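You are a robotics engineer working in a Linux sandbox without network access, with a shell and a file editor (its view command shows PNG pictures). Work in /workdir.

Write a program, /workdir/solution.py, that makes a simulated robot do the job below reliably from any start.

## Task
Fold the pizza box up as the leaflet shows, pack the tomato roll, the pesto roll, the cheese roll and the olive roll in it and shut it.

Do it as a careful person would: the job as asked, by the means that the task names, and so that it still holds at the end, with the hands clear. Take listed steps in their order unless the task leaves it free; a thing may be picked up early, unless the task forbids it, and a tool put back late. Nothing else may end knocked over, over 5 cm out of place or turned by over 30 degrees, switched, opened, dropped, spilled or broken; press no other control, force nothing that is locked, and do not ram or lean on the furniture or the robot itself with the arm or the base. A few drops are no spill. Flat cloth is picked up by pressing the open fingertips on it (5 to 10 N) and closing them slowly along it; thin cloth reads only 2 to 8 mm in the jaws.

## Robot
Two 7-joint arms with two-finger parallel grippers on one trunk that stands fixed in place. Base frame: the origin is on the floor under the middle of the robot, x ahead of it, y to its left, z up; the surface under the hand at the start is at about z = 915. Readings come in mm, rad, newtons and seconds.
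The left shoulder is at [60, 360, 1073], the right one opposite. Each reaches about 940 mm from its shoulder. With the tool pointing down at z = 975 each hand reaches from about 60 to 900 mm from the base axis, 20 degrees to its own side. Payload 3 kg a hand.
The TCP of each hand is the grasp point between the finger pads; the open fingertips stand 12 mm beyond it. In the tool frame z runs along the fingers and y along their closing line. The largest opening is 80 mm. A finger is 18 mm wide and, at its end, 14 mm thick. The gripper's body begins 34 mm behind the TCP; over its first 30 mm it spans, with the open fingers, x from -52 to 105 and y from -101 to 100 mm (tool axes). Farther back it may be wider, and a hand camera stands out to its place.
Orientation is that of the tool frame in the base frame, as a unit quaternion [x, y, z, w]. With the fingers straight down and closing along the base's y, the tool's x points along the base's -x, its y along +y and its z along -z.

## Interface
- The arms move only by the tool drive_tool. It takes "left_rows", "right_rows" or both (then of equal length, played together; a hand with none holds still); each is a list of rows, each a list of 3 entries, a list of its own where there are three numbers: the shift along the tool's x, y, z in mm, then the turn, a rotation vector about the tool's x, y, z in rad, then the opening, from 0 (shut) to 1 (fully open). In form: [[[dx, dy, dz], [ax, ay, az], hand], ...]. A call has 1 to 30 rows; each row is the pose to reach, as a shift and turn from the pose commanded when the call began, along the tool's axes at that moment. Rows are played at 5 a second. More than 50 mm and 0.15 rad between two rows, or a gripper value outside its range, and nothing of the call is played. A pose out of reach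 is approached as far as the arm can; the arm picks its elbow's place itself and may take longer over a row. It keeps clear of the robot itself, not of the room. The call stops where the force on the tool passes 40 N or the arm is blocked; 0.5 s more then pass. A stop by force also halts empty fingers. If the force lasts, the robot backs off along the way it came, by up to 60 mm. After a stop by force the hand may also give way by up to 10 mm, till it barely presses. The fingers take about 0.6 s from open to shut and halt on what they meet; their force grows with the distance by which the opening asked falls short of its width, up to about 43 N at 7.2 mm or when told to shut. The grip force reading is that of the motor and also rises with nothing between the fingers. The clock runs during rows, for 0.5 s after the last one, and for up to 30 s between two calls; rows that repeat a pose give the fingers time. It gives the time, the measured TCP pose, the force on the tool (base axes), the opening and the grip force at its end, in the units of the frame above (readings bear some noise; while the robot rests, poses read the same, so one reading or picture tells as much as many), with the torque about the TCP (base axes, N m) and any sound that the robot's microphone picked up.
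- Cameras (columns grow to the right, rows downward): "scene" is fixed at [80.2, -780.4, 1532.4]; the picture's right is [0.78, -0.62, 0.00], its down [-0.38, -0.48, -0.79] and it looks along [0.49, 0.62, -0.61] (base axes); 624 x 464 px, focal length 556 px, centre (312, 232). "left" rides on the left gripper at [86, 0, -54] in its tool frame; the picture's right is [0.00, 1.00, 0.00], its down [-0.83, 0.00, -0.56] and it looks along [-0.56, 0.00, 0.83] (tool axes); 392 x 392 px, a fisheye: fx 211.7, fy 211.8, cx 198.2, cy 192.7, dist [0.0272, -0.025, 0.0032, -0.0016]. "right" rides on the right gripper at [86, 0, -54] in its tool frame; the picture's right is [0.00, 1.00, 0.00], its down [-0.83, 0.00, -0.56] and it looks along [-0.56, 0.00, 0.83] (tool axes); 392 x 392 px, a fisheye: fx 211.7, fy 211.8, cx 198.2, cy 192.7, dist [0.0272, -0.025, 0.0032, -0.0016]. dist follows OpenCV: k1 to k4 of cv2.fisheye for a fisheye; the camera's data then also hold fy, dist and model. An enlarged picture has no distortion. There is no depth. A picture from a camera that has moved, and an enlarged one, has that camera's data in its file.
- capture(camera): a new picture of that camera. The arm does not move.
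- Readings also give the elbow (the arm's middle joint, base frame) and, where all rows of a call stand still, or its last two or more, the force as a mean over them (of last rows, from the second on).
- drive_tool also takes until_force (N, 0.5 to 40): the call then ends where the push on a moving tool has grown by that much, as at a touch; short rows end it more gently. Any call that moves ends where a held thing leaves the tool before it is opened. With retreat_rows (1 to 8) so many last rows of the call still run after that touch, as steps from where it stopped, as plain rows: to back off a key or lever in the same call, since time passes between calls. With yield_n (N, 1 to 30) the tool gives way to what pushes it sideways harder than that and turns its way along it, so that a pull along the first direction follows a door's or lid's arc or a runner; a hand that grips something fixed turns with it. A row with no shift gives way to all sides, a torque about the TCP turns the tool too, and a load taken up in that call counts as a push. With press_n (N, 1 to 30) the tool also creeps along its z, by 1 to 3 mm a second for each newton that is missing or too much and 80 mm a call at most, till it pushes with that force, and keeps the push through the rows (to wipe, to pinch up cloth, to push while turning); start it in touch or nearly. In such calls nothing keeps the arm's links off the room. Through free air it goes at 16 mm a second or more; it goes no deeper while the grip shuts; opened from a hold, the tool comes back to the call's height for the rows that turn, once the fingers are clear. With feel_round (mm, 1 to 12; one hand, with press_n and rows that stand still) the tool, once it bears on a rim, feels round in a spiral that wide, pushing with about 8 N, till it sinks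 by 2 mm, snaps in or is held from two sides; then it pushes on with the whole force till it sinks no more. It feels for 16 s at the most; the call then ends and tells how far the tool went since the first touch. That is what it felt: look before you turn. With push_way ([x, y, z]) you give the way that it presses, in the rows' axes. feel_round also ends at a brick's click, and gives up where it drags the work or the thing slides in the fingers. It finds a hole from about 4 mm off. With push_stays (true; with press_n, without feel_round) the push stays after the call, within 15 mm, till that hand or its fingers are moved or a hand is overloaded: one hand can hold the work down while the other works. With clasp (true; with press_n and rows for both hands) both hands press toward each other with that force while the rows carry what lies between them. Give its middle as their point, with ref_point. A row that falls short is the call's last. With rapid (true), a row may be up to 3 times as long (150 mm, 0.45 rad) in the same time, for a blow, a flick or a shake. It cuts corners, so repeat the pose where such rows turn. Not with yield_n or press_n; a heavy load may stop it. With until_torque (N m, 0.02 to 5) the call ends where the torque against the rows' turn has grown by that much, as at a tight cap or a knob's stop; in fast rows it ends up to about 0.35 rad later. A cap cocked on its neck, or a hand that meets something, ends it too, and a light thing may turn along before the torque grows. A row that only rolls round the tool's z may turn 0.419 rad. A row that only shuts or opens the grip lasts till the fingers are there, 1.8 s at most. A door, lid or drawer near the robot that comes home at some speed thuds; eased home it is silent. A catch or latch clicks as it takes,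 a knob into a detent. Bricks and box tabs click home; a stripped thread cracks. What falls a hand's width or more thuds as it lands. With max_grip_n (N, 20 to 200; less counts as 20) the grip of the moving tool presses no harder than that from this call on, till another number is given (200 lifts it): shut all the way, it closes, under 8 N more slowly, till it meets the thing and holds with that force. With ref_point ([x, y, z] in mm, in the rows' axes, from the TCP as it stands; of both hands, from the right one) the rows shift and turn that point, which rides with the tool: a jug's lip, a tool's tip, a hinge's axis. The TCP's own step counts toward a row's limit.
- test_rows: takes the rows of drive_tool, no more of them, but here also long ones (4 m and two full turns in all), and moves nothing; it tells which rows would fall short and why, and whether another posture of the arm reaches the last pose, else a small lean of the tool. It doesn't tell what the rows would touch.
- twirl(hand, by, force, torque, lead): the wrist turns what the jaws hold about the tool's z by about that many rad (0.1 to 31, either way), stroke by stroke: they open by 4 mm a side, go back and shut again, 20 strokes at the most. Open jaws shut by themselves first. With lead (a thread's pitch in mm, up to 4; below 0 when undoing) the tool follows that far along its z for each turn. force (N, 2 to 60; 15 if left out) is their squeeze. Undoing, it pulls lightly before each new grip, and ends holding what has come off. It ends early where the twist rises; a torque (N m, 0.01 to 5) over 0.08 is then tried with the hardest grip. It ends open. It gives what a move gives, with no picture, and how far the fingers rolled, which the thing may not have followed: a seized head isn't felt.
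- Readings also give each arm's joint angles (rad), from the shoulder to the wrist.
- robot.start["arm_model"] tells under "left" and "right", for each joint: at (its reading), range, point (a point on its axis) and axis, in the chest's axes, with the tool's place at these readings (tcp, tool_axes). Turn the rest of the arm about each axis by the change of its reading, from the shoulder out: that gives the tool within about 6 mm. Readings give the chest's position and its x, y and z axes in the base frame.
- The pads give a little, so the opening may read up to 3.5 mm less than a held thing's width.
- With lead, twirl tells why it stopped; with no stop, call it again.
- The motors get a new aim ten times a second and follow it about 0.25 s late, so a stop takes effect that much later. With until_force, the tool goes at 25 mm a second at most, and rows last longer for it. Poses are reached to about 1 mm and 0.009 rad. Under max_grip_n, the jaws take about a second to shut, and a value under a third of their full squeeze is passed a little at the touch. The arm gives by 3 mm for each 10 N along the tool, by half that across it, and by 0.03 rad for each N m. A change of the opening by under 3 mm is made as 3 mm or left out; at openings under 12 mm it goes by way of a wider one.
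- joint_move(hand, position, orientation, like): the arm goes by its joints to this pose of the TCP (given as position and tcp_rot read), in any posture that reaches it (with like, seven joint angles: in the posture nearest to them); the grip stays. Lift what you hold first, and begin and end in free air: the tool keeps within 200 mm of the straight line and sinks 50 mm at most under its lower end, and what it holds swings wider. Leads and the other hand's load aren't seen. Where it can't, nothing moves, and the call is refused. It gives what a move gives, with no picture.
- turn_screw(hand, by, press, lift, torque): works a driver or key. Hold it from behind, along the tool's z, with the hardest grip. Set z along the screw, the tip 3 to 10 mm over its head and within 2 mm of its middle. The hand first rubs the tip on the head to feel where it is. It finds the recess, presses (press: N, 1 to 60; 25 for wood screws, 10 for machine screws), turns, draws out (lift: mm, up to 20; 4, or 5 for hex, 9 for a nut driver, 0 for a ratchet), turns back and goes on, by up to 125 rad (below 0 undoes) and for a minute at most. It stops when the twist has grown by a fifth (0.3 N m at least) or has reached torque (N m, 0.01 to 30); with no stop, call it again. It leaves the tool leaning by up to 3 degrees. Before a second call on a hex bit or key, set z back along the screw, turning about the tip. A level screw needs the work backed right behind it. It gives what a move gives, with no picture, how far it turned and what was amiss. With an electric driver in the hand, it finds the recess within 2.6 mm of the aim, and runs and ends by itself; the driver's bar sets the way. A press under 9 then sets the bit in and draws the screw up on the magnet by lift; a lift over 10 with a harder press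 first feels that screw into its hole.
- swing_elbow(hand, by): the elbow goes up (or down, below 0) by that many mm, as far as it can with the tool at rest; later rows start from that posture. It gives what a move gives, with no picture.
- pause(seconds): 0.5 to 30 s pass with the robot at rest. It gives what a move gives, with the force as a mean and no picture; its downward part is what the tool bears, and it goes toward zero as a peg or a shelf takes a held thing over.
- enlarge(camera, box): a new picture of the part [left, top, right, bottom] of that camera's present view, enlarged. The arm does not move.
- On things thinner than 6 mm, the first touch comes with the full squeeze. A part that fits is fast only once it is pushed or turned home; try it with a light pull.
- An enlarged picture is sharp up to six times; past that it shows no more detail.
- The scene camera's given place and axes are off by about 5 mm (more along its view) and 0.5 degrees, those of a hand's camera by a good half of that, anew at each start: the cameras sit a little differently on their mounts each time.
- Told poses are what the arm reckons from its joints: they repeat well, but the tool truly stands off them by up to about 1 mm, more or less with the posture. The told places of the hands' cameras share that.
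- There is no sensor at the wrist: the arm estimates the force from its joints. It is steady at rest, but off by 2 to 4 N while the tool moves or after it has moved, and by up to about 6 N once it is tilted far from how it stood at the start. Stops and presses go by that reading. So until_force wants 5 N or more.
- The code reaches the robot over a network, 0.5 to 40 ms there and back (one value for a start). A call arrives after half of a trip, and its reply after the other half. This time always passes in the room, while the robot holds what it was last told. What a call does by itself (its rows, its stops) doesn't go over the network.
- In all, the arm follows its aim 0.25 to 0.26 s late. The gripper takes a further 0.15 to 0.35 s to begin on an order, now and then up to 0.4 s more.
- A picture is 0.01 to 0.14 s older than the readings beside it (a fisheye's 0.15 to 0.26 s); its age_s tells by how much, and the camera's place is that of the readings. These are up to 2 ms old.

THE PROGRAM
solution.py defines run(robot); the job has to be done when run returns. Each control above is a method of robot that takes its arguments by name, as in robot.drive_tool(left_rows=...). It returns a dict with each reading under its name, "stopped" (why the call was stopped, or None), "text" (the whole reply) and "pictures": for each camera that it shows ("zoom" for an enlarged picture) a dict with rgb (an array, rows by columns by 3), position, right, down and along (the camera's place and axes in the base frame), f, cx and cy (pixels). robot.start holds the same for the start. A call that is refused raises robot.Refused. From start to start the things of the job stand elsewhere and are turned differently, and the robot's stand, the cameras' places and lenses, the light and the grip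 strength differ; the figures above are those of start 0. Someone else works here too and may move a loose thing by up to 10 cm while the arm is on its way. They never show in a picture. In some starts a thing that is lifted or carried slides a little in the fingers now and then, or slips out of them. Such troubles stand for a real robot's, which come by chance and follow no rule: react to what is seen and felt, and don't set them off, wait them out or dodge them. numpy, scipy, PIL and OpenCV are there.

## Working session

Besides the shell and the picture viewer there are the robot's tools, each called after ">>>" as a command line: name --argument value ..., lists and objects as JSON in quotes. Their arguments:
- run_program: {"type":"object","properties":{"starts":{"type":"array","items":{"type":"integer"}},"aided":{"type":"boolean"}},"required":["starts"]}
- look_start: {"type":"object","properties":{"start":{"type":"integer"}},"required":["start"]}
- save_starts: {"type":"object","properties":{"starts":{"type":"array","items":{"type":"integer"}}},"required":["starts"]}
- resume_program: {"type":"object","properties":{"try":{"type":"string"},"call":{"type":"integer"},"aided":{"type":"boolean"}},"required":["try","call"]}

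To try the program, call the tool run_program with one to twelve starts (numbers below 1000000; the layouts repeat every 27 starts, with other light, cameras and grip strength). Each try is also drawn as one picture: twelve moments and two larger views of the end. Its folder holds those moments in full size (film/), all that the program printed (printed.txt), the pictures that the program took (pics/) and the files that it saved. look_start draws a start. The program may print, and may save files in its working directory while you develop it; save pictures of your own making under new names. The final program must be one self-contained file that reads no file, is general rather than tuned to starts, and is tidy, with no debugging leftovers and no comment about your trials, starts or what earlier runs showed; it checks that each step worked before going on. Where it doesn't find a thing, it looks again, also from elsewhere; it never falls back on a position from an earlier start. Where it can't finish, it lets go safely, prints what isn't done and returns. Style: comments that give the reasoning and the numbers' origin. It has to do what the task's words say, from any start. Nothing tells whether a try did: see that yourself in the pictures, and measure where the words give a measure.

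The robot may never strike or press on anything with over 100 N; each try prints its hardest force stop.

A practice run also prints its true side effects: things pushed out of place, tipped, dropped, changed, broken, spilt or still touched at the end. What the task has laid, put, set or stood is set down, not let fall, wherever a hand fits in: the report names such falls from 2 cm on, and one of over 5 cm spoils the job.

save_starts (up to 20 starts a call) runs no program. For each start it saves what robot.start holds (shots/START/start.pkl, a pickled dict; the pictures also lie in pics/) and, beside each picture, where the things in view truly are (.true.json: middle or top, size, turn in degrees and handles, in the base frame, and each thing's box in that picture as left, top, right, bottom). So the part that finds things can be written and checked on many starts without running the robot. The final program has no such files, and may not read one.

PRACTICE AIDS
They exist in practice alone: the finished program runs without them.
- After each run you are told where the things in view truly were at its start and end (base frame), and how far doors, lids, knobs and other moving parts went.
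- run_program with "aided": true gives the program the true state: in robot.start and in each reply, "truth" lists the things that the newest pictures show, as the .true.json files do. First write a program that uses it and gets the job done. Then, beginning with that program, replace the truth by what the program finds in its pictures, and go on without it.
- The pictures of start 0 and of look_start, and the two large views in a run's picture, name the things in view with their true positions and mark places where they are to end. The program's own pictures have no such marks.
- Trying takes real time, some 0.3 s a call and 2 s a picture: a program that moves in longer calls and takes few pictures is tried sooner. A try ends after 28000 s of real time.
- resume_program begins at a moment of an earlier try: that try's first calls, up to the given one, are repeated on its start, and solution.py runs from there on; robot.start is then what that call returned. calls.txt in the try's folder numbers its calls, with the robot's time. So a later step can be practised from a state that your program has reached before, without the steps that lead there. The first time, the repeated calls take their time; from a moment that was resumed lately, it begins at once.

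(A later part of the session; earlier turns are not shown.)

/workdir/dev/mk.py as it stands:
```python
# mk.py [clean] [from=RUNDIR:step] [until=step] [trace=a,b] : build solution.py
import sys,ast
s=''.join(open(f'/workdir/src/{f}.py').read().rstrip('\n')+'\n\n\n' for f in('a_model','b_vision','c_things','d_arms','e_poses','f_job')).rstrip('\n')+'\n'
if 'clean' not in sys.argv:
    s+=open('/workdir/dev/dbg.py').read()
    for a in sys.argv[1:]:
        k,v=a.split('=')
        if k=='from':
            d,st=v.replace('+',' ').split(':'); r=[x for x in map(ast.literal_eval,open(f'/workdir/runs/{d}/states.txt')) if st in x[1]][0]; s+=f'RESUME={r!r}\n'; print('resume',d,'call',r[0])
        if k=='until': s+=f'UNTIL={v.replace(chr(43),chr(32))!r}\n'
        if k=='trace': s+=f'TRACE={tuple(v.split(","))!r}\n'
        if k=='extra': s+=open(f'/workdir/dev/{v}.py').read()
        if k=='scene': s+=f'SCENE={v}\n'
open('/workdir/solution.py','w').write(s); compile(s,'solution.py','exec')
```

```bash
cd /workdir && cat src/f_job.py
```

```text
# ------------------------------------------------------------------------------- the job

NEAR_SIDE, FAR_SIDE = ("side", NEAR), ("side", FAR)
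OTHER = {"left": "right", "right": "left"}
TRIES = 4    # of each step
# Wall cabinets hang from 530 mm up, with handles 245 mm behind the counter's edge.  The wrist ends
# 300 mm above the fingertips, so these stay under HEADROOM unless they are within FORECOURT.
HEADROOM, FORECOURT = 215, 165
# Viewpoints: the hand, its camera's u and v, its height and its heading.  Each shows the panel
# in work against the counter and keeps clear of the hand that holds the box.
OVER_BLANK = ("right", 70, 120, 270, 0)
OVER_FAR_SIDE = ("right", 0, 110, 225, 30)
OVER_NEAR_SIDE = ("right", 80, 170, 225, 0)
ASIDE = ("right", 30, 260, 230, 0)
OVER_FRONT = ("left", 50, -170, 230, -30)
OVER_BACK = ("right", 60, 200, 250, 30)
OVER_LID = ("right", 70, 240, 260, 20)
OVER_FLAP = ("right", 70, 295, 260, 25)
OVER_RAISED_LID = ("right", 120, 180, 340, 0)
OVER_INSIDE = ("right", 60, 20, 260, 0)


class Job:
    def __init__(self, robot):
        self.robot, self.arms = robot, Arms(robot)
        self.troubles = (Trouble, robot.Refused)
        self.cameras = {hand: Camera.of(robot.start["pictures"][hand]) for hand in SHOULDERS}
        # The box's frame.  Till it is seen, this only centres the search.
        self.box = Frame(*self.arms.aim["right"].tip[:2], 180).moved(-80, 0)
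        self.angles = {}       # its creases, as far as they are known
        self.unsure = {}       # those that the next look has to measure
        self.counter = None    # a frame on the counter's edge
        self.room = {}         # v in that frame where the free counter ends, at FRONT and BACK
        self.holder = None     # the hand that holds the box
        self.level = None      # while it tips the box, its pose from before
        self.packed = []       # the spots of the rolls that lie well in the box
        self.astray = []       # and of those that lie elsewhere in it

    def move(self, **orders):
        return self.arms.move(self.box, **orders)

    def at(self, hand):
        return self.arms.pose(hand, self.box)

    # -- looking

    def depth(self, u, v):
        """How far a spot lies behind the counter's edge."""
        return -self.counter.from_room(self.box.to_room([u, v, 0]))[0]

    def within_room(self, hand, pose):
        """That pose, or the nearest one that the arm reaches and the cabinets allow."""
        if pose.tip[2] > HEADROOM and self.counter:
            pose = pose.shifted(max(0, self.depth(*pose.tip[:2]) - FORECOURT))
        elif pose.tip[2] > HEADROOM:
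            pose = pose.shifted(z=HEADROOM - pose.tip[2])
        inward = 10 * unit(self.box.from_room(SHOULDERS[hand]) - pose.tip)[:2]
        while stretch(hand, self.box, pose) > STRETCH[1] - 5:
            pose = pose.shifted(*inward)
        while stretch(hand, self.box, pose) < STRETCH[0] + 5:
            pose = pose.shifted(*-inward)
        return pose

    def overlook(self, hand, u, v, height=270, heading=0):
        """A pose with the camera over (u, v), from where it sees 18 degrees back and 48 ahead."""
        tip = np.array([u, v, height]) - down(heading) @ CAMERA
        return self.within_room(hand, Pose(tip, down(heading), OPEN))

    def rest(self, hand):
        """Out of the other hand's way.  From any heading that the hand has had, the short way
        round to this one stays within the wrist's range."""
        v, heading = (400, 30) if hand == "right" else (-500, -30)
        out = [70, v] - self.box.from_room(SHOULDERS[hand])[:2]
        spot = [70, v] - unit(out) * max(0, np.linalg.norm(out) - UPRIGHT)
        pose = self.within_room(hand, Pose(np.r_[spot, 264], down(heading), OPEN))
        self.move(**{hand: [pose]}, may_stop=SHORT)
        if self.arms.is_wound(hand):
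            with suppress(self.robot.Refused):
                self.arms.unwind(hand)

    def look(self, hand, pose):
        """A picture from there, once the arm has settled: pictures are a quarter second old."""
        self.move(**{hand: [pose]}, hold=2, may_stop=SHORT)
        self.arms.settle(hand)
        return View(self.robot.capture(camera=hand)["pictures"][hand], self.cameras[hand])

    def expect(self, name, angle, otherwise=None):
        """A crease is about to be worked; the next look tells what has come of it."""
        self.unsure[name] = otherwise or self.angles.get(name, 0)
        self.angles[name] = angle

    def fit(self, view, anywhere=False):
        """Take the box's place and its unsure creases from a view, if it shows them well."""
        ears = [name for name in self.unsure if name[0] == "ear"]
        others = {name: angle for name, angle in self.unsure.items() if name not in ears}
        fit = match_box(view, self.box, self.angles, others)
        if anywhere or fit.share < 0.75:    # it may have been moved
            reach, yaws = (320, span(-176, 180, 4)) if anywhere else (120, span(-32, 32, 4))
            guess = search_box(view, self.box, self.angles, reach, yaws)
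            fit = max(fit, match_box(view, guess, self.angles, others), key=lambda f: f.share)
        # A holding hand and the box's own shade hide up to half of the contour.
        if fit.share < 0.45 or fit.doubt > (2.5 if view.mount.any() else 8):
            return False
        self.box, self.angles, self.unsure = fit.frame, fit.angles, {}
        for name in ears + [name for name in others if name[0] == "wing" and fit.angles[name] > 50]:
            self.angles[name] = gauge_flutes(view, self.box, self.angles, name)
        return True

    def locate(self, hand, u, v, height, heading):
        """Find the box from that viewpoint, or else from higher up or farther out."""
        for du, dz, anywhere in (0, 0, False), (-30, 40, False), (60, 60, True):
            view = self.look(hand, self.overlook(hand, u + du, v, height + dz, heading))
            if self.fit(view, anywhere):
                return view
        raise Trouble("the box doesn't show in the shape and place that it should have")

    def stands(self, name, least, viewpoint):
        """Whether a look shows that crease at this angle or more."""
        self.locate(*viewpoint)
        return self.angles.get(name, 0) >= least

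    def calibrate(self, hand, viewpoints):
        """The camera sits some 3 mm off its told place, which is more than the folds allow.
        Views of the flat blank with the hand turned between them tell the two apart."""
        views = [self.locate(hand, *viewpoint) for viewpoint in viewpoints]
        fit = fit_box(views, self.box, {}, calibrate=True)
        if fit.share < 0.8 or fit.doubt > 1.5 or np.any(np.abs(fit.mount) > 5 * MOUNT_ERROR):
            raise Trouble(f"the {hand} camera's views of the blank don't agree")
        self.cameras[hand].mount[:], self.box = fit.mount, fit.frame
        return views

    def survey(self):
        """Find the blank and the counter's edge."""
        def views():
            for hand in "right", "left":
                yield View(self.robot.start["pictures"][hand], self.cameras[hand])
            for u, v in (120, 0), (120, 200), (0, 100), (120, -150):
                yield self.look("right", self.overlook("right", u, v, 280))

        self.move(right=[self.within_room("right", self.at("right"))])
        if not any(self.fit(view, anywhere=True) for view in views()):
            raise Trouble("no flat pizza box is to be seen")
        if abs(wrap(self.box.yaw - 180)) > 60:
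            raise Trouble("the blank doesn't lie with its lid to the right")
        self.calibrate("right", [(70, 30, 280, -10), (0, 170, 280, 80), (90, 130, 280, 0)])
        for u in 130, 220, 310, 60:
            self.counter = find_counter(self.look("right", self.overlook("right", u, 60)), self.box)
            if self.counter:
                return
        raise Trouble("the counter's edge isn't to be seen")

    def measure_room(self):
        """How far the counter is free beyond the blank's two ends."""
        views = {BACK: self.look("right", self.overlook("right", 30, 350)),
                 FRONT: self.calibrate("left", [(70, -90, 250, 15), (20, -170, 250, -70)])[0]}
        for way, end in (BACK, 365), (FRONT, -207):
            start = self.counter.from_room(self.box.to_room([0, end, 0]))[1]
            self.room[way] = free_run(views[way], self.counter, start, way)

    # -- bringing the blank to the counter's edge

    def drag_blank(self, u, v):
        """Press on the base and draw it along by (u, v) in the counter's axes.  The fingers
        creep by a third, so a stroke is 100 mm at most, and up to 25 mm are added to it."""
        way = self.box.axes.T @ self.counter.axes @ [u, v, 0] * min(1, 100 / np.hypot(u, v))
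        goal = self.box.moved(*way[:2])
        way *= 1 + min(0.4, 25 / np.linalg.norm(way))
        press = Pose(np.array([0, 20, 4]) - 0.2 * way, down(), OPEN)
        self.move(right=[press.shifted(z=50), press.shifted(z=7)], step=30)
        self.move(right=[press], step=3)
        self.move(right=[press], hold=4, press_n=10, push_stays=True)
        self.move(right=[press.shifted(*way)], step=10, press_n=10)
        self.move(right=[press.shifted(*way).shifted(z=50)])
        self.box = goal

    def square_blank(self, skew):
        """A pressed blank won't turn, so two fingertips push back the end that is nearer the
        robot.  It then turns about a point on the other side of its centre of weight, at
        158 mm (its radius of gyration) squared over the push's arm."""
        edge, v, gap = (WING + FLAP, 240, 56) if skew < 0 else (134, -78, 66)
        pivot = np.array([0, BALANCE - 158 ** 2 / (v - BALANCE), 0])
        push = Pose([edge + HALF, v, MID], down(), gap)
        self.move(right=[push.shifted(10, z=60), push.shifted(10, z=10)], step=30)
        self.move(right=[push.shifted(10)], step=3)
        self.move(right=[push.turned(Z, -a, pivot) for a in span(0, skew, 2)], step=5,
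                  until_force=12, may_stop=TOUCHED)    # a fingertip may catch on the counter
        end = self.at("right")
        self.move(right=[end.shifted(5, z=3), end.shifted(5, z=60)], step=30)
        self.box = self.box.moved(0, pivot[1], -skew).moved(0, -pivot[1])

    def overhang(self):
        """How far the near crease stands out over the drop, where the left hand is to grip."""
        return -self.depth(SIDE, -65)

    def bring_to_edge(self):
        """A flat card can't be pinched off the counter, so its near side has to overhang: with
        the crease 10 mm out.  A skew blank stays farther in till it is turned."""
        along = self.counter.from_room(self.box.to_room([0, BALANCE, 0]))[1]
        for _ in range(12):
            view = self.locate(*OVER_BLANK)
            if self.counter.from_room(view.place()[0])[0] < 5:    # else the counter's front shows
                self.counter = find_counter(view, self.box) or self.counter
            skew = wrap(self.box.yaw - self.counter.yaw)
            square = abs(skew) < 3.5
            u, v, _ = self.counter.from_room(self.box.to_room([0, BALANCE, 0]))
            u, v = 10 - (self.overhang() if square else u + SIDE + 1.2 * abs(skew)), along - v
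            if np.hypot(u, v / 2) > (6 if square else 45):
                self.drag_blank(u, v)
            elif not square:
                self.square_blank(skew)
            else:
                return
        raise Trouble("the blank hasn't come to the counter's edge")

    # -- holding the box and moving it about

    def grasp(self, hand, pose, layers):
        """Shut the fingers and check that so many layers of card are between them.  Jaws that
        stick on the way are opened a little and shut once more."""
        for _ in range(3):
            self.move(**{hand: [pose.opened(0)]}, hold=3, may_stop=GAVE_WAY)
            width = self.arms.width(hand)
            if -2 < width - 2 * MID * layers < 1:
                return
            self.move(**{hand: [pose.opened(max(12, width + 10))]}, hold=1)
        raise Trouble(f"the {hand} hand has shut to {width} mm on {layers} layers of card")

    def let_go(self):
        """A side that is held upright springs out by 20 degrees and would take the box along
        unless the hand opens wide."""
        hand, self.holder, self.level = self.holder, None, None
        if hand:
            springs = self.angles.get(NEAR_SIDE, 0) > 40 and self.angles.get("front", 0) < 75
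            grip = self.at(hand).opened(56 if springs else 34)
            self.move(**{hand: [grip]}, hold=3)
            self.move(**{hand: [grip.shifted(*-60 * grip.axes[:, 2])]})
            if springs:
                self.expect(NEAR_SIDE, 56)

    def level_grip(self, v, depth, angle, back=0):
        """The left hand on a panel that overhangs, or `back` mm short of it.  The farther right
        that lies, the more the hand has to slant to keep off the other arm."""
        grip = side_grip("left", angle, v, np.clip((45 + v - self.box.y) / 14, 6, 24), 28, depth)
        return grip.shifted(*-back * grip.axes[:, 2])

    def halfway(self, grip):
        """Clear of the box, halfway between pointing down and lying level for that grip."""
        return self.within_room("left", Pose([180, -170, 200], turn(Y, -45) @ grip.axes, grip.gap))

    def come_level(self, grip):
        for pose in self.halfway(grip), grip:
            self.move(left=[pose])
            self.arms.raise_elbow("left")

    def take_overhang(self, press):
        """The left hand takes the overhanging near side by its faces.  The right one presses
        the blank down at `press`, so that the closing fingers can't shove it, and stays there."""
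        grip = partial(self.level_grip, -65, 24, self.angles.get(NEAR_SIDE, 0))
        self.rest("left")
        self.bring_to_edge()
        self.come_level(grip(56))
        self.locate(*OVER_BLANK)
        if abs(self.overhang() - 10) > 9:
            raise Trouble("the blank has been moved")
        self.move(right=[Pose([-40, 110, 150], down(90), 0), press.shifted(z=50),
                         press.shifted(z=9)])
        self.move(right=[press], step=4)
        self.move(right=[press], hold=3, press_n=20, push_stays=True)
        self.move(left=[grip(56), grip()], step=15)
        self.grasp("left", grip(), 1)
        self.holder = "left"

    def stop_pressing(self):
        self.move(right=[self.at("right").shifted(z=55), Pose([-40, 110, 170], down(90), OPEN)])

    def hold_overhang(self):
        if not self.holder:
            self.take_overhang(Pose([-40, 200, 6], down(180), 0))
            self.stop_pressing()

    def hold_near_side(self, hand, v, slant):
        """The shutting fingers stand the folded side up at 80 degrees."""
        if self.holder == hand and abs(self.at(hand).tip[1] - v) < 20:
            return
        changing = self.holder == hand
        self.let_go()
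        if not changing:
            self.locate(*(OVER_FRONT if hand == "right" else OVER_NEAR_SIDE))
< truncated lines 289-617 >
...   for roll in find_rolls(view, self.box, around, 200):
                if not is_packed(roll.spot) and all(
                        np.linalg.norm(roll.spot - other.spot) > ROLL for other in rolls):
                    rolls.append(roll)
            if len(rolls) >= len(wanted):
                break
        if not rolls:
            raise Trouble("no loose roll is to be seen")
        _, order = linear_sum_assignment([[np.linalg.norm(roll.hue - hue) for roll in rolls]
                                          for hue in wanted])
        return [rolls[i].spot for i in order]

    def roll_grip(self, spot, others):
        """The fingers close along the counter where they have room to.  Far in on the counter,
        the hand leans forward, clear of whatever stands at the back."""
        heading = max(span(-97.5, 60, 7.5),
                      key=lambda h: min(6, finger_room(spot, h, others)) - abs(h) / 45)
        return heading, np.clip((self.depth(*spot) - 160) / 4, 0, 14)

    def pack_roll(self):
        """Pack the next roll, on the place that leaves the rest within reach too."""
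        def effort(hand, spot, place):
            poses = [over_roll(spot, *self.roll_grip(spot, [])), over_place(place)]
            return (hand == "right") + strain(hand, self.box, poses)

        spots = self.astray or self.loose_rolls()
        free = [p for p in PLACES if not any(np.all(p * spot > 0) for spot in self.packed)]
        _, places = linear_sum_assignment([[min(effort(hand, spot, place) for hand in SHOULDERS)
                                            for place in free] for spot in spots])
        spot, place = spots[0], free[places[0]]
        hand = min(SHOULDERS, key=lambda h: effort(h, spot, place))
        self.rest(OTHER[hand])
        source = self.pick_roll(hand, spot, spots[1:] + self.packed)
        try:
            self.carry_roll(hand, source, over_place(place))
        except Trouble:
            if self.arms.holds(hand):
                self.carry_roll(hand, self.at(hand), source)
            raise

    def pick_roll(self, hand, spot, others):
        """Two more looks on the way down, as someone may move it or its neighbours meanwhile."""
        heading, lean = self.roll_grip(spot, others)
        self.move(**{hand: [over_roll(spot, heading, lean).shifted(z=170)]})
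        for height in 90, 30:
            view = self.look(hand, over_roll(spot, heading, lean).shifted(z=height))
            spots = sorted((roll.spot for roll in find_rolls(view, self.box, spot, 90)),
                           key=lambda found: np.linalg.norm(found - spot))
            if not spots or np.linalg.norm(spots[0] - spot) > 15:
                raise Trouble("the roll is no longer where it was")
            spot = spots[0]
            if finger_room(spot, heading, spots[1:]) < 1.5:
                raise Trouble("the fingers have no room beside the roll")
        grip = over_roll(spot, heading, lean)
        self.move(**{hand: [grip.shifted(z=25)]})
        self.move(**{hand: [grip]}, step=5, until_force=8)
        # 2 mm under its width a roll gives 1 N, which holds it.  Jaws that meet resistance short
        # of their order squeeze far harder, which would dent it.  Asked to close by 2.2 mm they
        # close by 3, so from just outside the roll they are past the order when they meet it.
        self.move(**{hand: [grip.opened(2 * ROLL + 1)]})
        for _ in range(2):
            grip = grip.opened(self.arms.width(hand) - 2.2)
            self.move(**{hand: [grip]}, hold=2, may_stop=GAVE_WAY)
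            if self.arms.holds(hand):
                return grip
        raise Trouble("the fingers don't close on the roll")

    def carry_roll(self, hand, source, target):
        """No higher than the other rolls and the walls call for, in case it slips."""
        def carried(part):
            spot = (source.tip + part * (target.tip - source.tip))[:2]
            height = np.interp(np.abs(spot).max(), [135, 165], [68, 42])
            return Pose(np.r_[spot, height], source.axes, held.gap)

        held = target.opened(source.gap)
        way = [carried(part) for part in span(0, 1, 0.1)]
        self.move(**{hand: way[:1]}, step=15)
        if not self.arms.holds(hand):
            raise Trouble("the fingers have come up empty")
        self.move(**{hand: [*way, way[-1]._replace(axes=target.axes), held.shifted(z=22)]}, step=30)
        self.move(**{hand: [held]}, step=5, until_force=8, may_stop=TOUCHED)
        if self.at(hand).tip[2] > held.tip[2] + 12:
            raise Trouble("something lies where the roll is to go")
        free = self.at(hand).opened(2 * ROLL + 7)
        self.move(**{hand: [free]}, hold=3)
        self.move(**{hand: [free.shifted(z=90)]})

    # -- shutting

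    def bend_lid(self):
        """Raise the lid, and bend its own crease by 52 degrees with the fingertips low on it, where
        they can't tip the box.  It then stands upright and leaves a hand room behind it."""
        def low(wall_angle, slope):
            return edges_on(on_lid(wall_angle, slope, 70), -40)

        self.move(right=[behind_lid(a) for a in span(21, 79.5, 6.5)], step=25)
        self.move(right=[edges_on((131, 176), -40), low(80, 100), low(90, 90)], step=15)
        self.move(right=[low(90, slope) for slope in span(83, 38, 7.5)], step=10, hold=12)
        self.move(right=[low(90, slope) for slope in span(45, 90, 15)]
                  + [low(70, 110), low(70, 110).shifted(v=110)], step=20)

    def lower_lid(self):
        """One finger brings the lid down to 17 degrees; the other ends behind the back wall."""
        def pushing(wall_angle, slope, distance):
            return in_file(on_lid(wall_angle, slope, distance), behind=FINGER)

        def sinking(slope):
            rise = np.tan(np.radians(slope))
            return in_file(np.array([30.5, 51 + 61 * rise + max(0, 13 * rise - 7.5)]))

        way = [pushing(a, 155 - a, 64) for a in span(45, 90, 7.5)]
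        self.move(right=[way[0].shifted(v=70), way[0]])
        self.move(right=way, step=15)
        self.move(right=[pushing(90, slope, 70) for slope in span(59, 41, 6)] + [sinking(35)],
                  step=8)
        self.move(right=[sinking(slope) for slope in (29, 23, 19)] + [lid_pinch(17)], step=5)

    def tuck_flap(self):
        """The left fingertips push the flap behind the front wall and follow it down till it has
        entered.  They aim 4 mm deeper than that takes, as both arms give.  A flap that lands on the
        wall instead holds the right hand up by 3 mm."""
        def on_flap(slope, angle, deeper):
            return edges_on(on_lid(90, slope, LID) - MID * frontward(slope + 90) + [deeper, 0]
                            + 15 * frontward(angle - 90) + MID * frontward(angle), 45)

        slopes = span(16, 10.6, 0.9)
        self.move(left=[edges_on((-118, 48), 60), edges_on((-118, 95), 50)], step=25)
        for deeper in 4, 7, 10:
            self.move(left=[edges_on((-98, 100), 45)], right=[lid_pinch(17)], step=15, hold=1)
            self.move(left=[on_flap(17, a, deeper) for a in span(58, -5, 7)], step=3, hold=1)
            free = self.arms.lag("right")[2]
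            self.move(left=[on_flap(slope, -5, deeper) for slope in slopes],
                      right=[lid_pinch(slope) for slope in slopes], hold=1)
            entered = self.arms.lag("right")[2] - free < 2
            self.move(left=[on_flap(10.6, -5, -20).shifted(z=2)], step=5)
            if entered:
                return
        raise Trouble("the flap doesn't get behind the front wall")

    def press_lid(self):
        """Down to the walls' height; then the right hand leaves upward, as it would have to if
        the lid came up behind it."""
        self.move(left=[edges_on(point, 55) for point in ((-105, 115), (-62, 115), (-62, 104))],
                  step=20)
        self.move(left=[edges_on((-62, 63), 55)], step=5, until_force=14, may_stop=TOUCHED, hold=10)
        off = lid_pinch(11).shifted(v=15, z=5)
        self.move(left=[edges_on((-62, 90), 55), edges_on((-150, 200), 55)],
                  right=[off, off.shifted(z=150), self.within_room("right", off.shifted(z=215))])

    def shut(self):
        for name in {"back", "lid"} & self.angles.keys():
            self.expect(name, self.angles[name], otherwise=40)
        self.locate(*OVER_RAISED_LID)
        straight, start = self.angles.get("lid", 0) < 15, behind_lid(21).shifted(v=20)
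        self.move(right=[start.shifted(z=150), start] if straight else [start.shifted(z=150)])
        self.move(left=[Pose([0, -130, 150], turn(X, 30) @ down(45), OPEN),
                        edges_on((-115, 100), 60), edges_on((-110, 46), 60)])
        self.move(left=[front_stop()], step=8)
        self.expect("lid", 92, otherwise=40)
        self.expect("back", 88, otherwise=40)
        if straight:
            self.bend_lid()
        self.lower_lid()
        self.tuck_flap()
        self.press_lid()

    def is_shut(self):
        """A lid whose flap hasn't entered springs open, or stands 13 degrees ajar on the flap."""
        self.locate("right", 130, 40, 320, 0)
        return self.angles["back"] + self.angles.get("lid", 0) >= 171

    def push_box_in(self):
        """For the left hand to reach into it, the box may have had to overhang the edge."""
        if self.depth(SIDE, 0) < 3:
            way = self.depth(SIDE + 15, 0)
            push = Pose([SIDE + MID + HALF, 0, 20], down(), OPEN)
            self.move(right=[push.shifted(12, z=100), push.shifted(12)])
            self.move(right=[push.shifted(way)], step=8)
            self.move(right=[push.shifted(way + 12), push.shifted(way + 12, z=120)])
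            self.box = self.box.moved(way, 0)

    # -- the order of work, and what to do when a step fails

    def steps(self):
        """Title, action and check of each step.  Each least angle lies between what the crease
        had before and what it should keep, with room for a picture's error of some degrees."""
        def crease(name, least, viewpoint):
            return partial(self.stands, name, least, viewpoint)

        def ear(s, t, viewpoint):
            return crease(("ear", s, t), 45, viewpoint)

        def back_ear(s):
            return partial(self.pinch_back_ear, s), crease(("ear", s, BACK), 76, OVER_BACK)

        def on_the_lid(name, least, viewpoint):
            return partial(self.fold_on_lid, name), crease(name, least, viewpoint)

        return [
            ("find the blank", self.survey, None),
            ("draw the blank to the counter's edge", self.bring_to_edge, None),
            ("measure the free counter", self.measure_room, None),
            ("start the far side", self.start_far_side, crease(FAR_SIDE, 3, OVER_FAR_SIDE)),
            ("fold up the far side", self.fold_far_side, crease(FAR_SIDE, 65, OVER_FAR_SIDE)),
            ("fold up the near side", self.fold_near_side, crease(NEAR_SIDE, 45, OVER_NEAR_SIDE)),
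            ("fold in the far back ear", self.fold_far_back_ear, ear(FAR, BACK, OVER_FAR_SIDE)),
            ("fold in the far front ear", self.fold_far_front_ear, ear(FAR, FRONT, OVER_FAR_SIDE)),
            ("fold in the near back ear", self.fold_near_back_ear, ear(NEAR, BACK, OVER_NEAR_SIDE)),
            ("fold in the near front ear", self.fold_near_front_ear, ear(NEAR, FRONT, OVER_FRONT)),
            ("start the front wall", self.start_front_wall, crease("front", 14, OVER_FRONT)),
            ("roll the front wall over", self.roll_over, crease("front", 75, OVER_FRONT)),
            ("square the near back ear", *back_ear(NEAR)),
            ("square the far back ear", *back_ear(FAR)),
            ("raise the back wall", self.raise_back_wall, crease("back", 20, OVER_RAISED_LID)),
            ("fold in the far wing", *on_the_lid(("wing", FAR), 80, OVER_LID)),
            ("fold in the near wing", *on_the_lid(("wing", NEAR), 80, OVER_LID)),
            ("fold in the flap", *on_the_lid("flap", 40, OVER_FLAP)),
            ("raise the lid", self.raise_lid, crease("back", 24, OVER_RAISED_LID)),
            ("set the box down", self.set_box_down, None),
            *[(f"pack the {filling} roll", self.pack_roll, lambda n=n: self.count_packed() > n)
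              for n, filling in enumerate(FILLINGS)],
            ("shut the lid", self.shut, self.is_shut),
            ("push the box onto the counter", self.push_box_in,
             lambda: self.is_shut() and self.depth(SIDE, 0) > 0),
        ]

    def withdraw(self, hand):
        """Open, draw back along the fingers, rise and go aside, as far as each of these can go."""
        pose = self.at(hand).opened(min(OPEN, self.arms.width(hand) + 16))
        back = pose.shifted(*-50 * pose.axes[:, 2] * (pose.tip[2] < HEADROOM - 50))
        for way in [pose] * 4, [back], [back.shifted(z=max(0, HEADROOM - back.tip[2]))]:
            with suppress(*self.troubles):
                self.move(**{hand: way}, step=25)
        if self.counter:
            with suppress(*self.troubles):
                self.rest(hand)

    def back_off(self):
        """Clear the working hand, set the box level and let go of it."""
        last = self.holder or "left"
        self.withdraw(OTHER[last])
        with suppress(*self.troubles):
            if self.holder and self.level:
                self.move(**{last: [self.level]}, step=20)
        with suppress(*self.troubles):
            self.let_go()
        self.withdraw(last)
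        if NEAR_SIDE in self.angles and self.angles.get("front", 0) < 75:    # it springs back
            self.expect(NEAR_SIDE, min(58, self.angles[NEAR_SIDE]))

    def attempt(self, title, action, check):
        """Do a step till its check passes.  A step without one raises Trouble if it fails.  After
        trouble, the check also finds the box anew, and the step takes the hold that it needs."""
        for _ in range(TRIES):
            try:
                for hand in SHOULDERS:
                    if hand != self.holder and self.arms.is_wound(hand):
                        self.rest(hand)
                action()
                self.level = None
                if not check or check():
                    return
                print(f"{title}: the look shows it undone")
            except self.troubles as trouble:
                print(f"{title}: {trouble}")
                self.back_off()
                if check and check():
                    return
                if not check and self.counter:
                    self.locate(*OVER_INSIDE)
        raise Trouble(f"it has failed {TRIES} times")


def run(robot):
    job = Job(robot)
    steps = job.steps()
    for done, step in enumerate(steps):
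        try:
            job.attempt(*step)
        except job.troubles as trouble:
            job.back_off()
            print(f"Gave up, as {trouble}.  Not done:", "; ".join(s[0] for s in steps[done:]))
            return
    print("The box is folded, packed and shut.")
```

```bash
cd /workdir && sed -n 286,620p src/f_job.py
```

```text
        self.let_go()
        if not changing:
            self.locate(*(OVER_FRONT if hand == "right" else OVER_NEAR_SIDE))
        grip = side_grip(hand, 80, v, slant, 66)
        low = grip.shifted(z=-5)
        self.move(**{hand: [grip.shifted(*-60 * grip.axes[:, 2])]})
        self.move(**{hand: [low]}, step=20)
        self.move(**{hand: [low.opened(gap) for gap in span(56, 14, 6)]}, may_stop=GAVE_WAY)
        self.grasp(hand, low, 1)
        self.move(**{hand: [grip.opened(0).shifted(z=3)]})    # the rising side has lifted the pads
        self.holder, self.angles[NEAR_SIDE] = hand, 80
        self.unsure.pop(NEAR_SIDE, None)

    def hold_front_wall(self):
        if self.holder != "left":
            self.let_go()
            self.move(left=[front_grip(32, 75)], hold=2)
            self.move(left=[front_grip(32)], step=20)
            self.grasp("left", front_grip(0), 3)
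            self.holder = "left"

    def tipped(self, *angles):
        """The holding hand's poses with the box tipped onto its front, which lifts the lid."""
        self.level = self.level or self.at(self.holder)
        return [self.level.turned(X, a, FRONT_CREASE - MID * (Y + Z)) for a in angles]

    def slide(self, front, back, viewpoint, left=(), right=(), depths=(60, 270)):
        """The holding hand slides the box to where it is square to the counter's edge, has `front`
        and `back` mm free either side of its middle and the hands reach these poses.  Of such
        places it takes the nearest one that has the near wall just on the counter."""
        def cost(place):
            u, v, _ = self.counter.from_room(place.to_room([0, 0, 0]))
            strains = strain("left", place, left) + strain("right", place, right)
            return abs(u + 90) + 0.7 * abs(v - here) + 20 * strains

        here = self.counter.from_room(self.box.to_room([0, 0, 0]))[1]
        first = self.room[FRONT] + front
        place = min((self.counter.moved(-depth, along) for depth in span(*depths, 10)
                     for along in span(first, max(first, self.room[BACK] - back), 8)), key=cost)
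        if np.hypot(place.x - self.box.x, place.y - self.box.y) > 9:
            self.arms.move(place, **{self.holder: [self.at(self.holder)]}, step=20, swing=0.05)
            self.box = place
            self.locate(*viewpoint)

    # -- the sides and their ears

    def start_far_side(self):
        """Lift the base to 50 degrees against the pressed far side.  Under its own weight that
        then keeps about 10: enough for a fingertip to take its edge along."""
        if self.holder:
            self.back_off()
        self.take_overhang(Pose([-100, 95, 6], turn(X, -18) @ down(180), 0))
        grip = self.level = self.at("left")
        self.expect(FAR_SIDE, 15)
        self.move(left=[lifted(grip, a, a) for a in span(5, 50, 5)], step=20, hold=10)
        self.move(left=[lifted(grip, a, max(a, 12)) for a in span(40, 0, 10)], step=30, hold=3)
        self.angles.update({NEAR_SIDE: 12, ("wing", FAR): 10})
        self.stop_pressing()
        self.arms.raise_elbow("left")

    def fold_far_side(self):
        """To 146 degrees, from which it springs back to nearly 80."""
        self.hold_overhang()
        self.slide(214, 365, OVER_FAR_SIDE, right=[far_ear_push(FRONT, 0, 84, 16)],
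                   depths=(40, SIDE - 10))
        start, passing = far_side_push(15).shifted(-14), Pose([-60, 60, 160], down(100), 0)
        self.expect(FAR_SIDE, 78)
        self.move(right=[passing, start.shifted(z=80)])
        self.move(right=[start], step=20)
        self.move(right=[far_side_push(a) for a in [*span(15, 60, 5), 68, 76, *span(85, 146, 9)]],
                  step=8, hold=20)
        self.move(right=[far_side_push(a) for a in (120, 100, 85, 70)]
                  + [Pose([-125, -15, 90], down(180), 0), passing.opened(OPEN)], step=25)

    def set_near_side(self, *angles, **orders):
        """The holding hand takes the near side through these angles."""
        grip, now = self.at(self.holder), self.angles[NEAR_SIDE]
        way = [grip.turned(-Y, a - now, NEAR_CREASE) for a in angles]
        self.move(**{self.holder: way}, **orders)
        self.angles[NEAR_SIDE] = angles[-1]

    def fold_near_side(self):
        """To 102 degrees, as far as the arm is sure to reach.  Let go, it springs back to 57."""
        self.hold_overhang()
        self.move(right=[self.overlook(*ASIDE)])
        self.set_near_side(*span(self.angles[NEAR_SIDE], 102, 12), step=25, hold=24)
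        self.set_near_side(90, 78, 66)

    def push_ear(self, s, t):
        """To 127 degrees, from which it springs back to about 70."""
        hand, side_angle = OTHER[self.holder], self.angles["side", s]
        push = far_ear_push if s == FAR else near_ear_push
        start, end = push(t, 0, side_angle, off=16), push(t, 55, side_angle)
        self.expect(("ear", s, t), 70)
        self.move(**{hand: [start.shifted(z=90), start]})
        self.move(**{hand: [push(t, a, side_angle) for a in span(0, 127.5, 7.5)]},
                  step=14, swing=0.14, hold=12)
        self.move(**{hand: [push(t, a, side_angle) for a in span(113, 55, 14.5)]
                     + [end.shifted(z=80)]}, step=30, swing=0.14)

    def fold_far_back_ear(self):
        """The holding hand leans out with the near side, which leaves the other one room."""
        self.hold_near_side("left", -65, 15)
        self.set_near_side(66)
        self.push_ear(FAR, BACK)

    def fold_far_front_ear(self):
        """The left hand can't reach this ear, and on the near side it would be in the right one's
        way.  So it slides the box out till the flat inner wall overhangs, and holds it by that."""
        def overhangs():
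            return 34 < self.depth(0, -176) < 56

        grip = partial(self.level_grip, -176, -24, 0)
        if self.holder or not overhangs():
            self.hold_near_side("left", -65, 15)
            self.slide(214, 365, OVER_FAR_SIDE, left=[grip(56), grip()],
                       right=[far_ear_push(FRONT, 0, 84, 16)], depths=(40, 50))
            self.let_go()
        self.come_level(grip(56))
        self.locate(*OVER_FAR_SIDE)
        if not overhangs():
            raise Trouble("the box has been moved")
        self.move(left=[grip(56), grip()], step=15)
        self.grasp("left", grip(), 1)
        self.holder = "left"
        self.push_ear(FAR, FRONT)
        self.let_go()
        self.move(left=[self.halfway(grip())], right=[self.overlook(*OVER_FAR_SIDE)])

    def fold_near_back_ear(self):
        self.hold_near_side("left", -65, 15)
        self.move(right=[self.overlook(*ASIDE)])
        self.slide(214, 365, ASIDE, left=[near_ear_push(FRONT, a, 80) for a in (0, 70, 127)],
                   right=[side_grip("right", 80, 58, -25, 0), side_grip("right", 80, -45, -5, 0),
                          near_ear_push(BACK, 0, 80, 16)])
        self.push_ear(NEAR, BACK)

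    def fold_near_front_ear(self):
        self.hold_near_side("right", 58, -25)
        self.locate(*OVER_FRONT)
        self.push_ear(NEAR, FRONT)

    # -- the front wall

    def start_front_wall(self):
        """Stand the box on its front wall at 55 degrees; that then keeps about 24.  The pads
        bear only 0.35 N m, so for this the side is held near the front."""
        self.hold_near_side("right", 58, -25)
        self.move(left=[self.overlook("left", 100, -480, 300, -60)])
        self.hold_near_side("right", -45, -5)
        self.level = self.at("right")
        way = [self.level.turned(X, a, FRONT_CREASE).shifted(z=min(1, a / 20))
               for a in span(0, 55, 5)]
        self.expect("front", 24)
        self.move(right=way, hold=10)
        self.move(right=way[::-1], step=30)
        self.hold_near_side("right", 58, -25)

    def raise_front_wall(self):
        """And bend the inner wall inward by 90 degrees."""
        way = [front_raise(a) for a in span(min(self.angles["front"], 60), 74, 6)]
        self.expect("front", 50)
        self.move(left=[way[0].shifted(v=-14, z=80), way[0].shifted(v=-14)])
        self.move(left=way, step=12)
        self.set_near_side(90)
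        self.move(left=[front_raise(a) for a in (80, 86, 90)], step=12, hold=3)
        self.move(left=[front_bend(b) for b in span(10, 90, 10)], step=8, hold=1)

    def raise_front_wall_again(self):
        """If it has sprung back, its inner wall is bent already and can't steer it."""
        way = [front_hook(a) for a in span(min(self.angles["front"], 60), 90, 6)]
        self.move(left=[way[0].shifted(v=-12, z=80), way[0].shifted(v=-12)])
        self.move(left=way[:-2], step=8)
        self.set_near_side(90)
        self.move(left=[*way[-2:], *(front_hook(90, lean) for lean in span(10, 40, 10))], step=8)
        self.move(left=[front_hook(90, 40, 44)], hold=3)
        self.move(left=[front_hook(90, lean, 44) for lean in span(35, 0, 5)])

    def roll_over(self):
        """Raise the front wall, bend the inner wall over the ears and pinch it down."""
        self.hold_near_side("right", 58, -25)
        self.slide(150, 365, OVER_FRONT, left=[front_grip(0, 80), front_grip(0, 4)],
                   right=[side_grip("right", 80, 58, -25, 0)])
        bent = self.angles.get("top", 0) + self.angles.get("inner", 0) > 50
        if bent:
            self.raise_front_wall_again()
        else:
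            self.raise_front_wall()
        for name in "front", "top", "inner":    # what they keep if the tabs don't catch
            self.expect(name, 48)
        self.arms.clicks = 0
        way = [front_pinch(b) for b in span(118 if bent else 96, 154, 7.5)]
        way += [front_grip(gap, way[-1].tip[2]).shifted(v=gap / 2 - 5) for gap in (23, 19)]
        for pose in way:
            self.move(left=[pose], hold=1, may_stop=GAVE_WAY)
        self.seat_tabs()
        self.unsure = {}
        self.angles.update({NEAR_SIDE: 89, FAR_SIDE: 89, "top": 90, "inner": 90,
                            ("ear", NEAR, FRONT): 90, ("ear", FAR, FRONT): 90})
        self.expect("front", 90, otherwise=90)

    def seat_tabs(self):
        """Pinched shut, the inner wall's tabs scrape over the base to their slots, which takes
        20 N.  For a weak grip the fingers go as low as the palm allows, lean on the inner wall
        and let go in between.  Pressed down, each tab enters with a click."""
        grip = front_grip(0, 8.5).shifted(v=-2)
        for _ in range(8):
            self.move(left=[grip], hold=8, may_stop=GAVE_WAY)
            width = self.arms.width("left")
            home = width < 10    # three layers of card are 9 mm
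            if home:    # the outer pad slides in a light grip; the inner one takes its wall along
                self.move(left=[grip], hold=10, press_n=25, max_grip_n=20, may_stop=GAVE_WAY)
            self.move(left=[grip.opened(max(12, width + 3.5))], hold=2, max_grip_n=200)
            self.arms.settle("left")
            if home:    # the palm on the wall's top does the rest
                self.move(left=[self.at("left")], hold=10, press_n=20)
                self.move(left=[self.at("left").shifted(z=12)], hold=1)
                self.arms.settle("left")
            if self.arms.clicks >= 2:
                self.move(left=[front_grip(32)] * 3 + [front_grip(32, 80)], hold=2)
                return self.arms.settle("left")
        raise Trouble("the front wall's tabs haven't clicked home")

    # -- the back wall and the lid

    def pinch_back_ear(self, s):
        """The back wall can't sweep in an ear that stands at 70 degrees: it would lift it by its
        corner.  Pinched against its side, to 152 degrees, the ear keeps a right angle."""
        astride = partial(ear_pinch, s)
        self.hold_front_wall()
        self.slide(118, 365, OVER_BACK, left=[front_grip(0)], depths=(60, 250),
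                   right=[ear_pinch(side, 74, v, 46) for side in (NEAR, FAR) for v in (61, 122)])
        self.expect(("ear", s, BACK), 88)
        self.move(right=[astride(74, 122, 46, 80), astride(74, 122, 46)], step=30)
        self.move(right=[astride(74, 65, 46)], step=8)
        self.move(right=[astride(76, 63, 36)] * 3 + [astride(77.5, 61.5, 28)] * 3
                  + [astride(78, 61, 22)], hold=20)
        self.move(right=[astride(74, 65, 46)], hold=2)
        self.move(right=[astride(74, 115, 46), astride(74, 115, 46, 80)], step=20)

    def slide_for_hook(self, name, viewpoint):
        """Over the far wing the hand's body reaches 110 mm farther in than the lid does."""
        self.hold_front_wall()
        self.slide(118, 480, viewpoint, left=[front_grip(0)], right=hook_reach(name, 45),
                   depths=(60, 170 if name == ("wing", FAR) else 250))

    def raise_back_wall(self):
        """With the box tipped, a pad gets under the flap's end and takes lid and back wall up to
        97 degrees.  They sink back to about 33 under the lid's weight."""
        self.slide_for_hook(("wing", FAR), OVER_BACK)
        start = hook(Y, LID_END + FLAP, (-83, 39), (7, 8))
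        self.expect("back", 33)
        self.move(left=self.tipped(8), right=[start.shifted(z=120)], step=30)
        self.move(right=[start], step=25)
        self.move(right=[lid_end_hook(6)], step=8)
        self.move(left=self.tipped(7, 5, 3, 1, 0), right=[lid_end_hook(a) for a in span(9, 21, 3)])
        self.move(right=[lid_end_hook(a) for a in (26, 32, 38, *span(45, 97, 6.5))], hold=12)
        self.move(right=[lid_end_hook(a) for a in span(91, 45, 6.6)]
                  + [lid_end_hook(45).shifted(z=70)])

    def fold_on_lid(self, name):
        """One finger presses the lid flat; the other takes the panel's edge up on its pad's ledge
        and, closing, bends it.  The wings have to keep a right angle to find their way in between
        the sides; the flap is steered in by a finger, so 56 degrees will do."""
        def stairs(poses):    # the jaws make no step under 3 mm, so they move every other row
            return [pose.opened(poses[i | 1].gap) for i, pose in enumerate(poses)]

        stroke, result = (2.8, 56) if name == "flap" else (6, 90)
        self.slide_for_hook(name, OVER_RAISED_LID)
        way = hook_approach(name, max(25, self.angles["back"] + 7))
        self.expect("back", 0)
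        self.expect(name, result)
        self.move(left=self.tipped(10), right=way[:2])
        self.move(right=way[1:], step=25)
        self.move(right=[hook_on(name, (-65, 42), (25, 8))], step=6)
        self.move(left=self.tipped(0), hold=1)
        way = [hook_stroke(name, t) for t in np.linspace(0, stroke, 2 * int(2.5 * stroke) + 1)]
        self.move(right=[hook_on(name, (-67, 28), (25, 6)), hook_on(name, (-67.5, 16), (25, 5)),
                         hook_on(name, (-67.5, 8), (25, 4)), way[0]], step=5)
        press = dict(press_n=20, push_stays=True)
        self.move(right=way[:1], hold=5, **press)
        self.move(right=stairs(way[1:]), **press)
        self.move(right=way[-1:], hold=14, **press)
        self.move(right=stairs(way[-2:-14:-1]), **press)
        # Opened while they still press, the fingers would jam on the lid.
        off = way[-13].shifted(z=16)
        self.move(right=[off], step=8, hold=1)
        off = off.shifted(*4 * (PANELS[name][1] + Z)).opened(min(OPEN, off.gap + 24))
        self.move(right=[off.turned(X, a, BACK_CREASE)._replace(axes=turn(X, a / 2) @ off.axes)
                         for a in (0, 10, 20)], step=30)

    def raise_lid(self):
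        """Pressing the lid flat has undone the back wall's fold; this makes it good."""
        self.slide_for_hook("flap", OVER_LID)
        start, end = behind_lid(21).shifted(v=35, z=-5), behind_lid(45)
        self.expect("back", 34)
        self.move(left=self.tipped(15), right=[start.shifted(z=90), start], step=30)
        self.move(right=[behind_lid(21)], step=10)
        self.move(left=self.tipped(0), hold=1)
        self.move(right=[behind_lid(a) for a in span(27, 98.5, 6.5)], hold=12)
        self.move(right=[behind_lid(a) for a in span(91, 45, 6.6)]
                  + [end.shifted(v=30), end.shifted(v=60, z=100)])

    def set_box_down(self):
        """Where the left hand reaches into it, if it can, and both have room to shut it."""
        self.hold_front_wall()
        self.slide(145, 480, OVER_RAISED_LID, left=[front_stop(), *map(over_place, PLACES)],
                   right=[behind_lid(21), behind_lid(80), lid_pinch(11)], depths=(60, 160))
        self.let_go()
        self.count_packed()

    # -- the rolls

    def count_packed(self):
        self.rest("left")
        view = self.locate(*OVER_INSIDE)
        rolls = find_rolls(view, self.box, (0, 0), 70)
        self.packed = [roll.spot for roll in rolls if is_packed(roll.spot)]
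        self.astray = [roll.spot for roll in rolls if not is_packed(roll.spot)]
        return len(self.packed)

    def loose_rolls(self):
        """The rolls that are still to pack, in the task's order.  They lie where the free counter
        ends; one that was moved or has fallen is looked for all the way to the box."""
        wanted, rolls = [*FILLINGS.values()][len(self.packed):], []
        u, v, _ = self.box.from_room(self.counter.to_room([-120, self.room[FRONT] - 100, 0]))
        for hand, around, heading in (("left", (u, v), 0), ("left", (u, v / 2), -20),
                                      ("left", (u, v - 120), -50), ("right", (0, -40), 0)):
            self.rest(OTHER[hand])
            eye = around + 70 * ray(heading)
            view = self.look(hand, self.overlook(hand, *eye, 260, heading))
            for roll in find_rolls(view, self.box, around, 200):
                if not is_packed(roll.spot) and all(
                        np.linalg.norm(roll.spot - other.spot) > ROLL for other in rolls):
                    rolls.append(roll)
```

```bash
cd /workdir && python3 dev/mk.py clean && wc -l solution.py && python3 -c "import ast;ast.parse(open('solution.py').read())" && sed -n 1,80p solution.py
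```

```text
1744 solution.py
"""Fold a pizza box up from its flat blank, pack four rolls in it and shut it.

Folded card springs back to a little over half of the angle it was bent to, so every
panel is bent well past its final angle.  One hand holds the box while the other folds.

All poses are written in the box's frame, in mm and degrees: the origin is on the counter
under the middle of the base, u points to the side nearer the robot, v points to the lid
(the robot's right) and z points up.  The hand cameras tell where that frame is.
"""
from contextlib import suppress
from functools import cached_property, partial
from typing import NamedTuple

import cv2
import numpy as np
from scipy.optimize import least_squares, linear_sum_assignment
from scipy.spatial.transform import Rotation


class Trouble(Exception):
    """A step has not worked; the text tells what was seen or felt."""


# ------------------------------------------------------------------------------ geometry

TABLE = 915.0    # height of the counter, from the task
X, Y, Z = np.eye(3)


def turn(axis, degrees):
    return Rotation.from_rotvec(np.radians(degrees) * np.asarray(axis, float)).as_matrix()


def ray(degrees):
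    """Unit vector of a plane, at an angle to its first axis."""
    return np.array([np.cos(np.radians(degrees)), np.sin(np.radians(degrees))])


def unit(vectors):
    return vectors / np.maximum(np.linalg.norm(vectors, axis=-1, keepdims=True), 1e-9)


def wrap(degrees):
    return (degrees + 180) % 360 - 180


def span(first, last, step):
    """Even steps of at most `step` from first to last, both included."""
    return np.linspace(first, last, int(np.ceil(abs(last - first) / step - 1e-9)) + 1)


class Frame(NamedTuple):
    """A place and a heading on the counter, in the robot's base frame."""
    x: float
    y: float
    yaw: float

    @property
    def axes(self):
        return turn(Z, self.yaw)

    def to_room(self, points):
        return np.asarray(points, float) @ self.axes.T + [self.x, self.y, TABLE]

    def from_room(self, points):
        return (np.asarray(points, float) - [self.x, self.y, TABLE]) @ self.axes

    def moved(self, u, v, yaw=0.0):
        return Frame(*self.to_room([u, v, 0])[:2], self.yaw + yaw)


# ------------------------------------------------------------------------------- the box
# Sizes are those of the die-cut blank, measured in rectified pictures to about 0.5 mm.

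MID = 1.5        # half the card's thickness: the creases hinge at this height
SIDE = 86.5      # u of the side creases
END = 91.5       # v of the back crease, -v of the front crease
EAR = 88.0       # v of the ears' creases
WALL = 48.0      # from crease to crease up the front and back walls
WALL_TOP = 7.0   # the strip between the front wall and the inner wall
```

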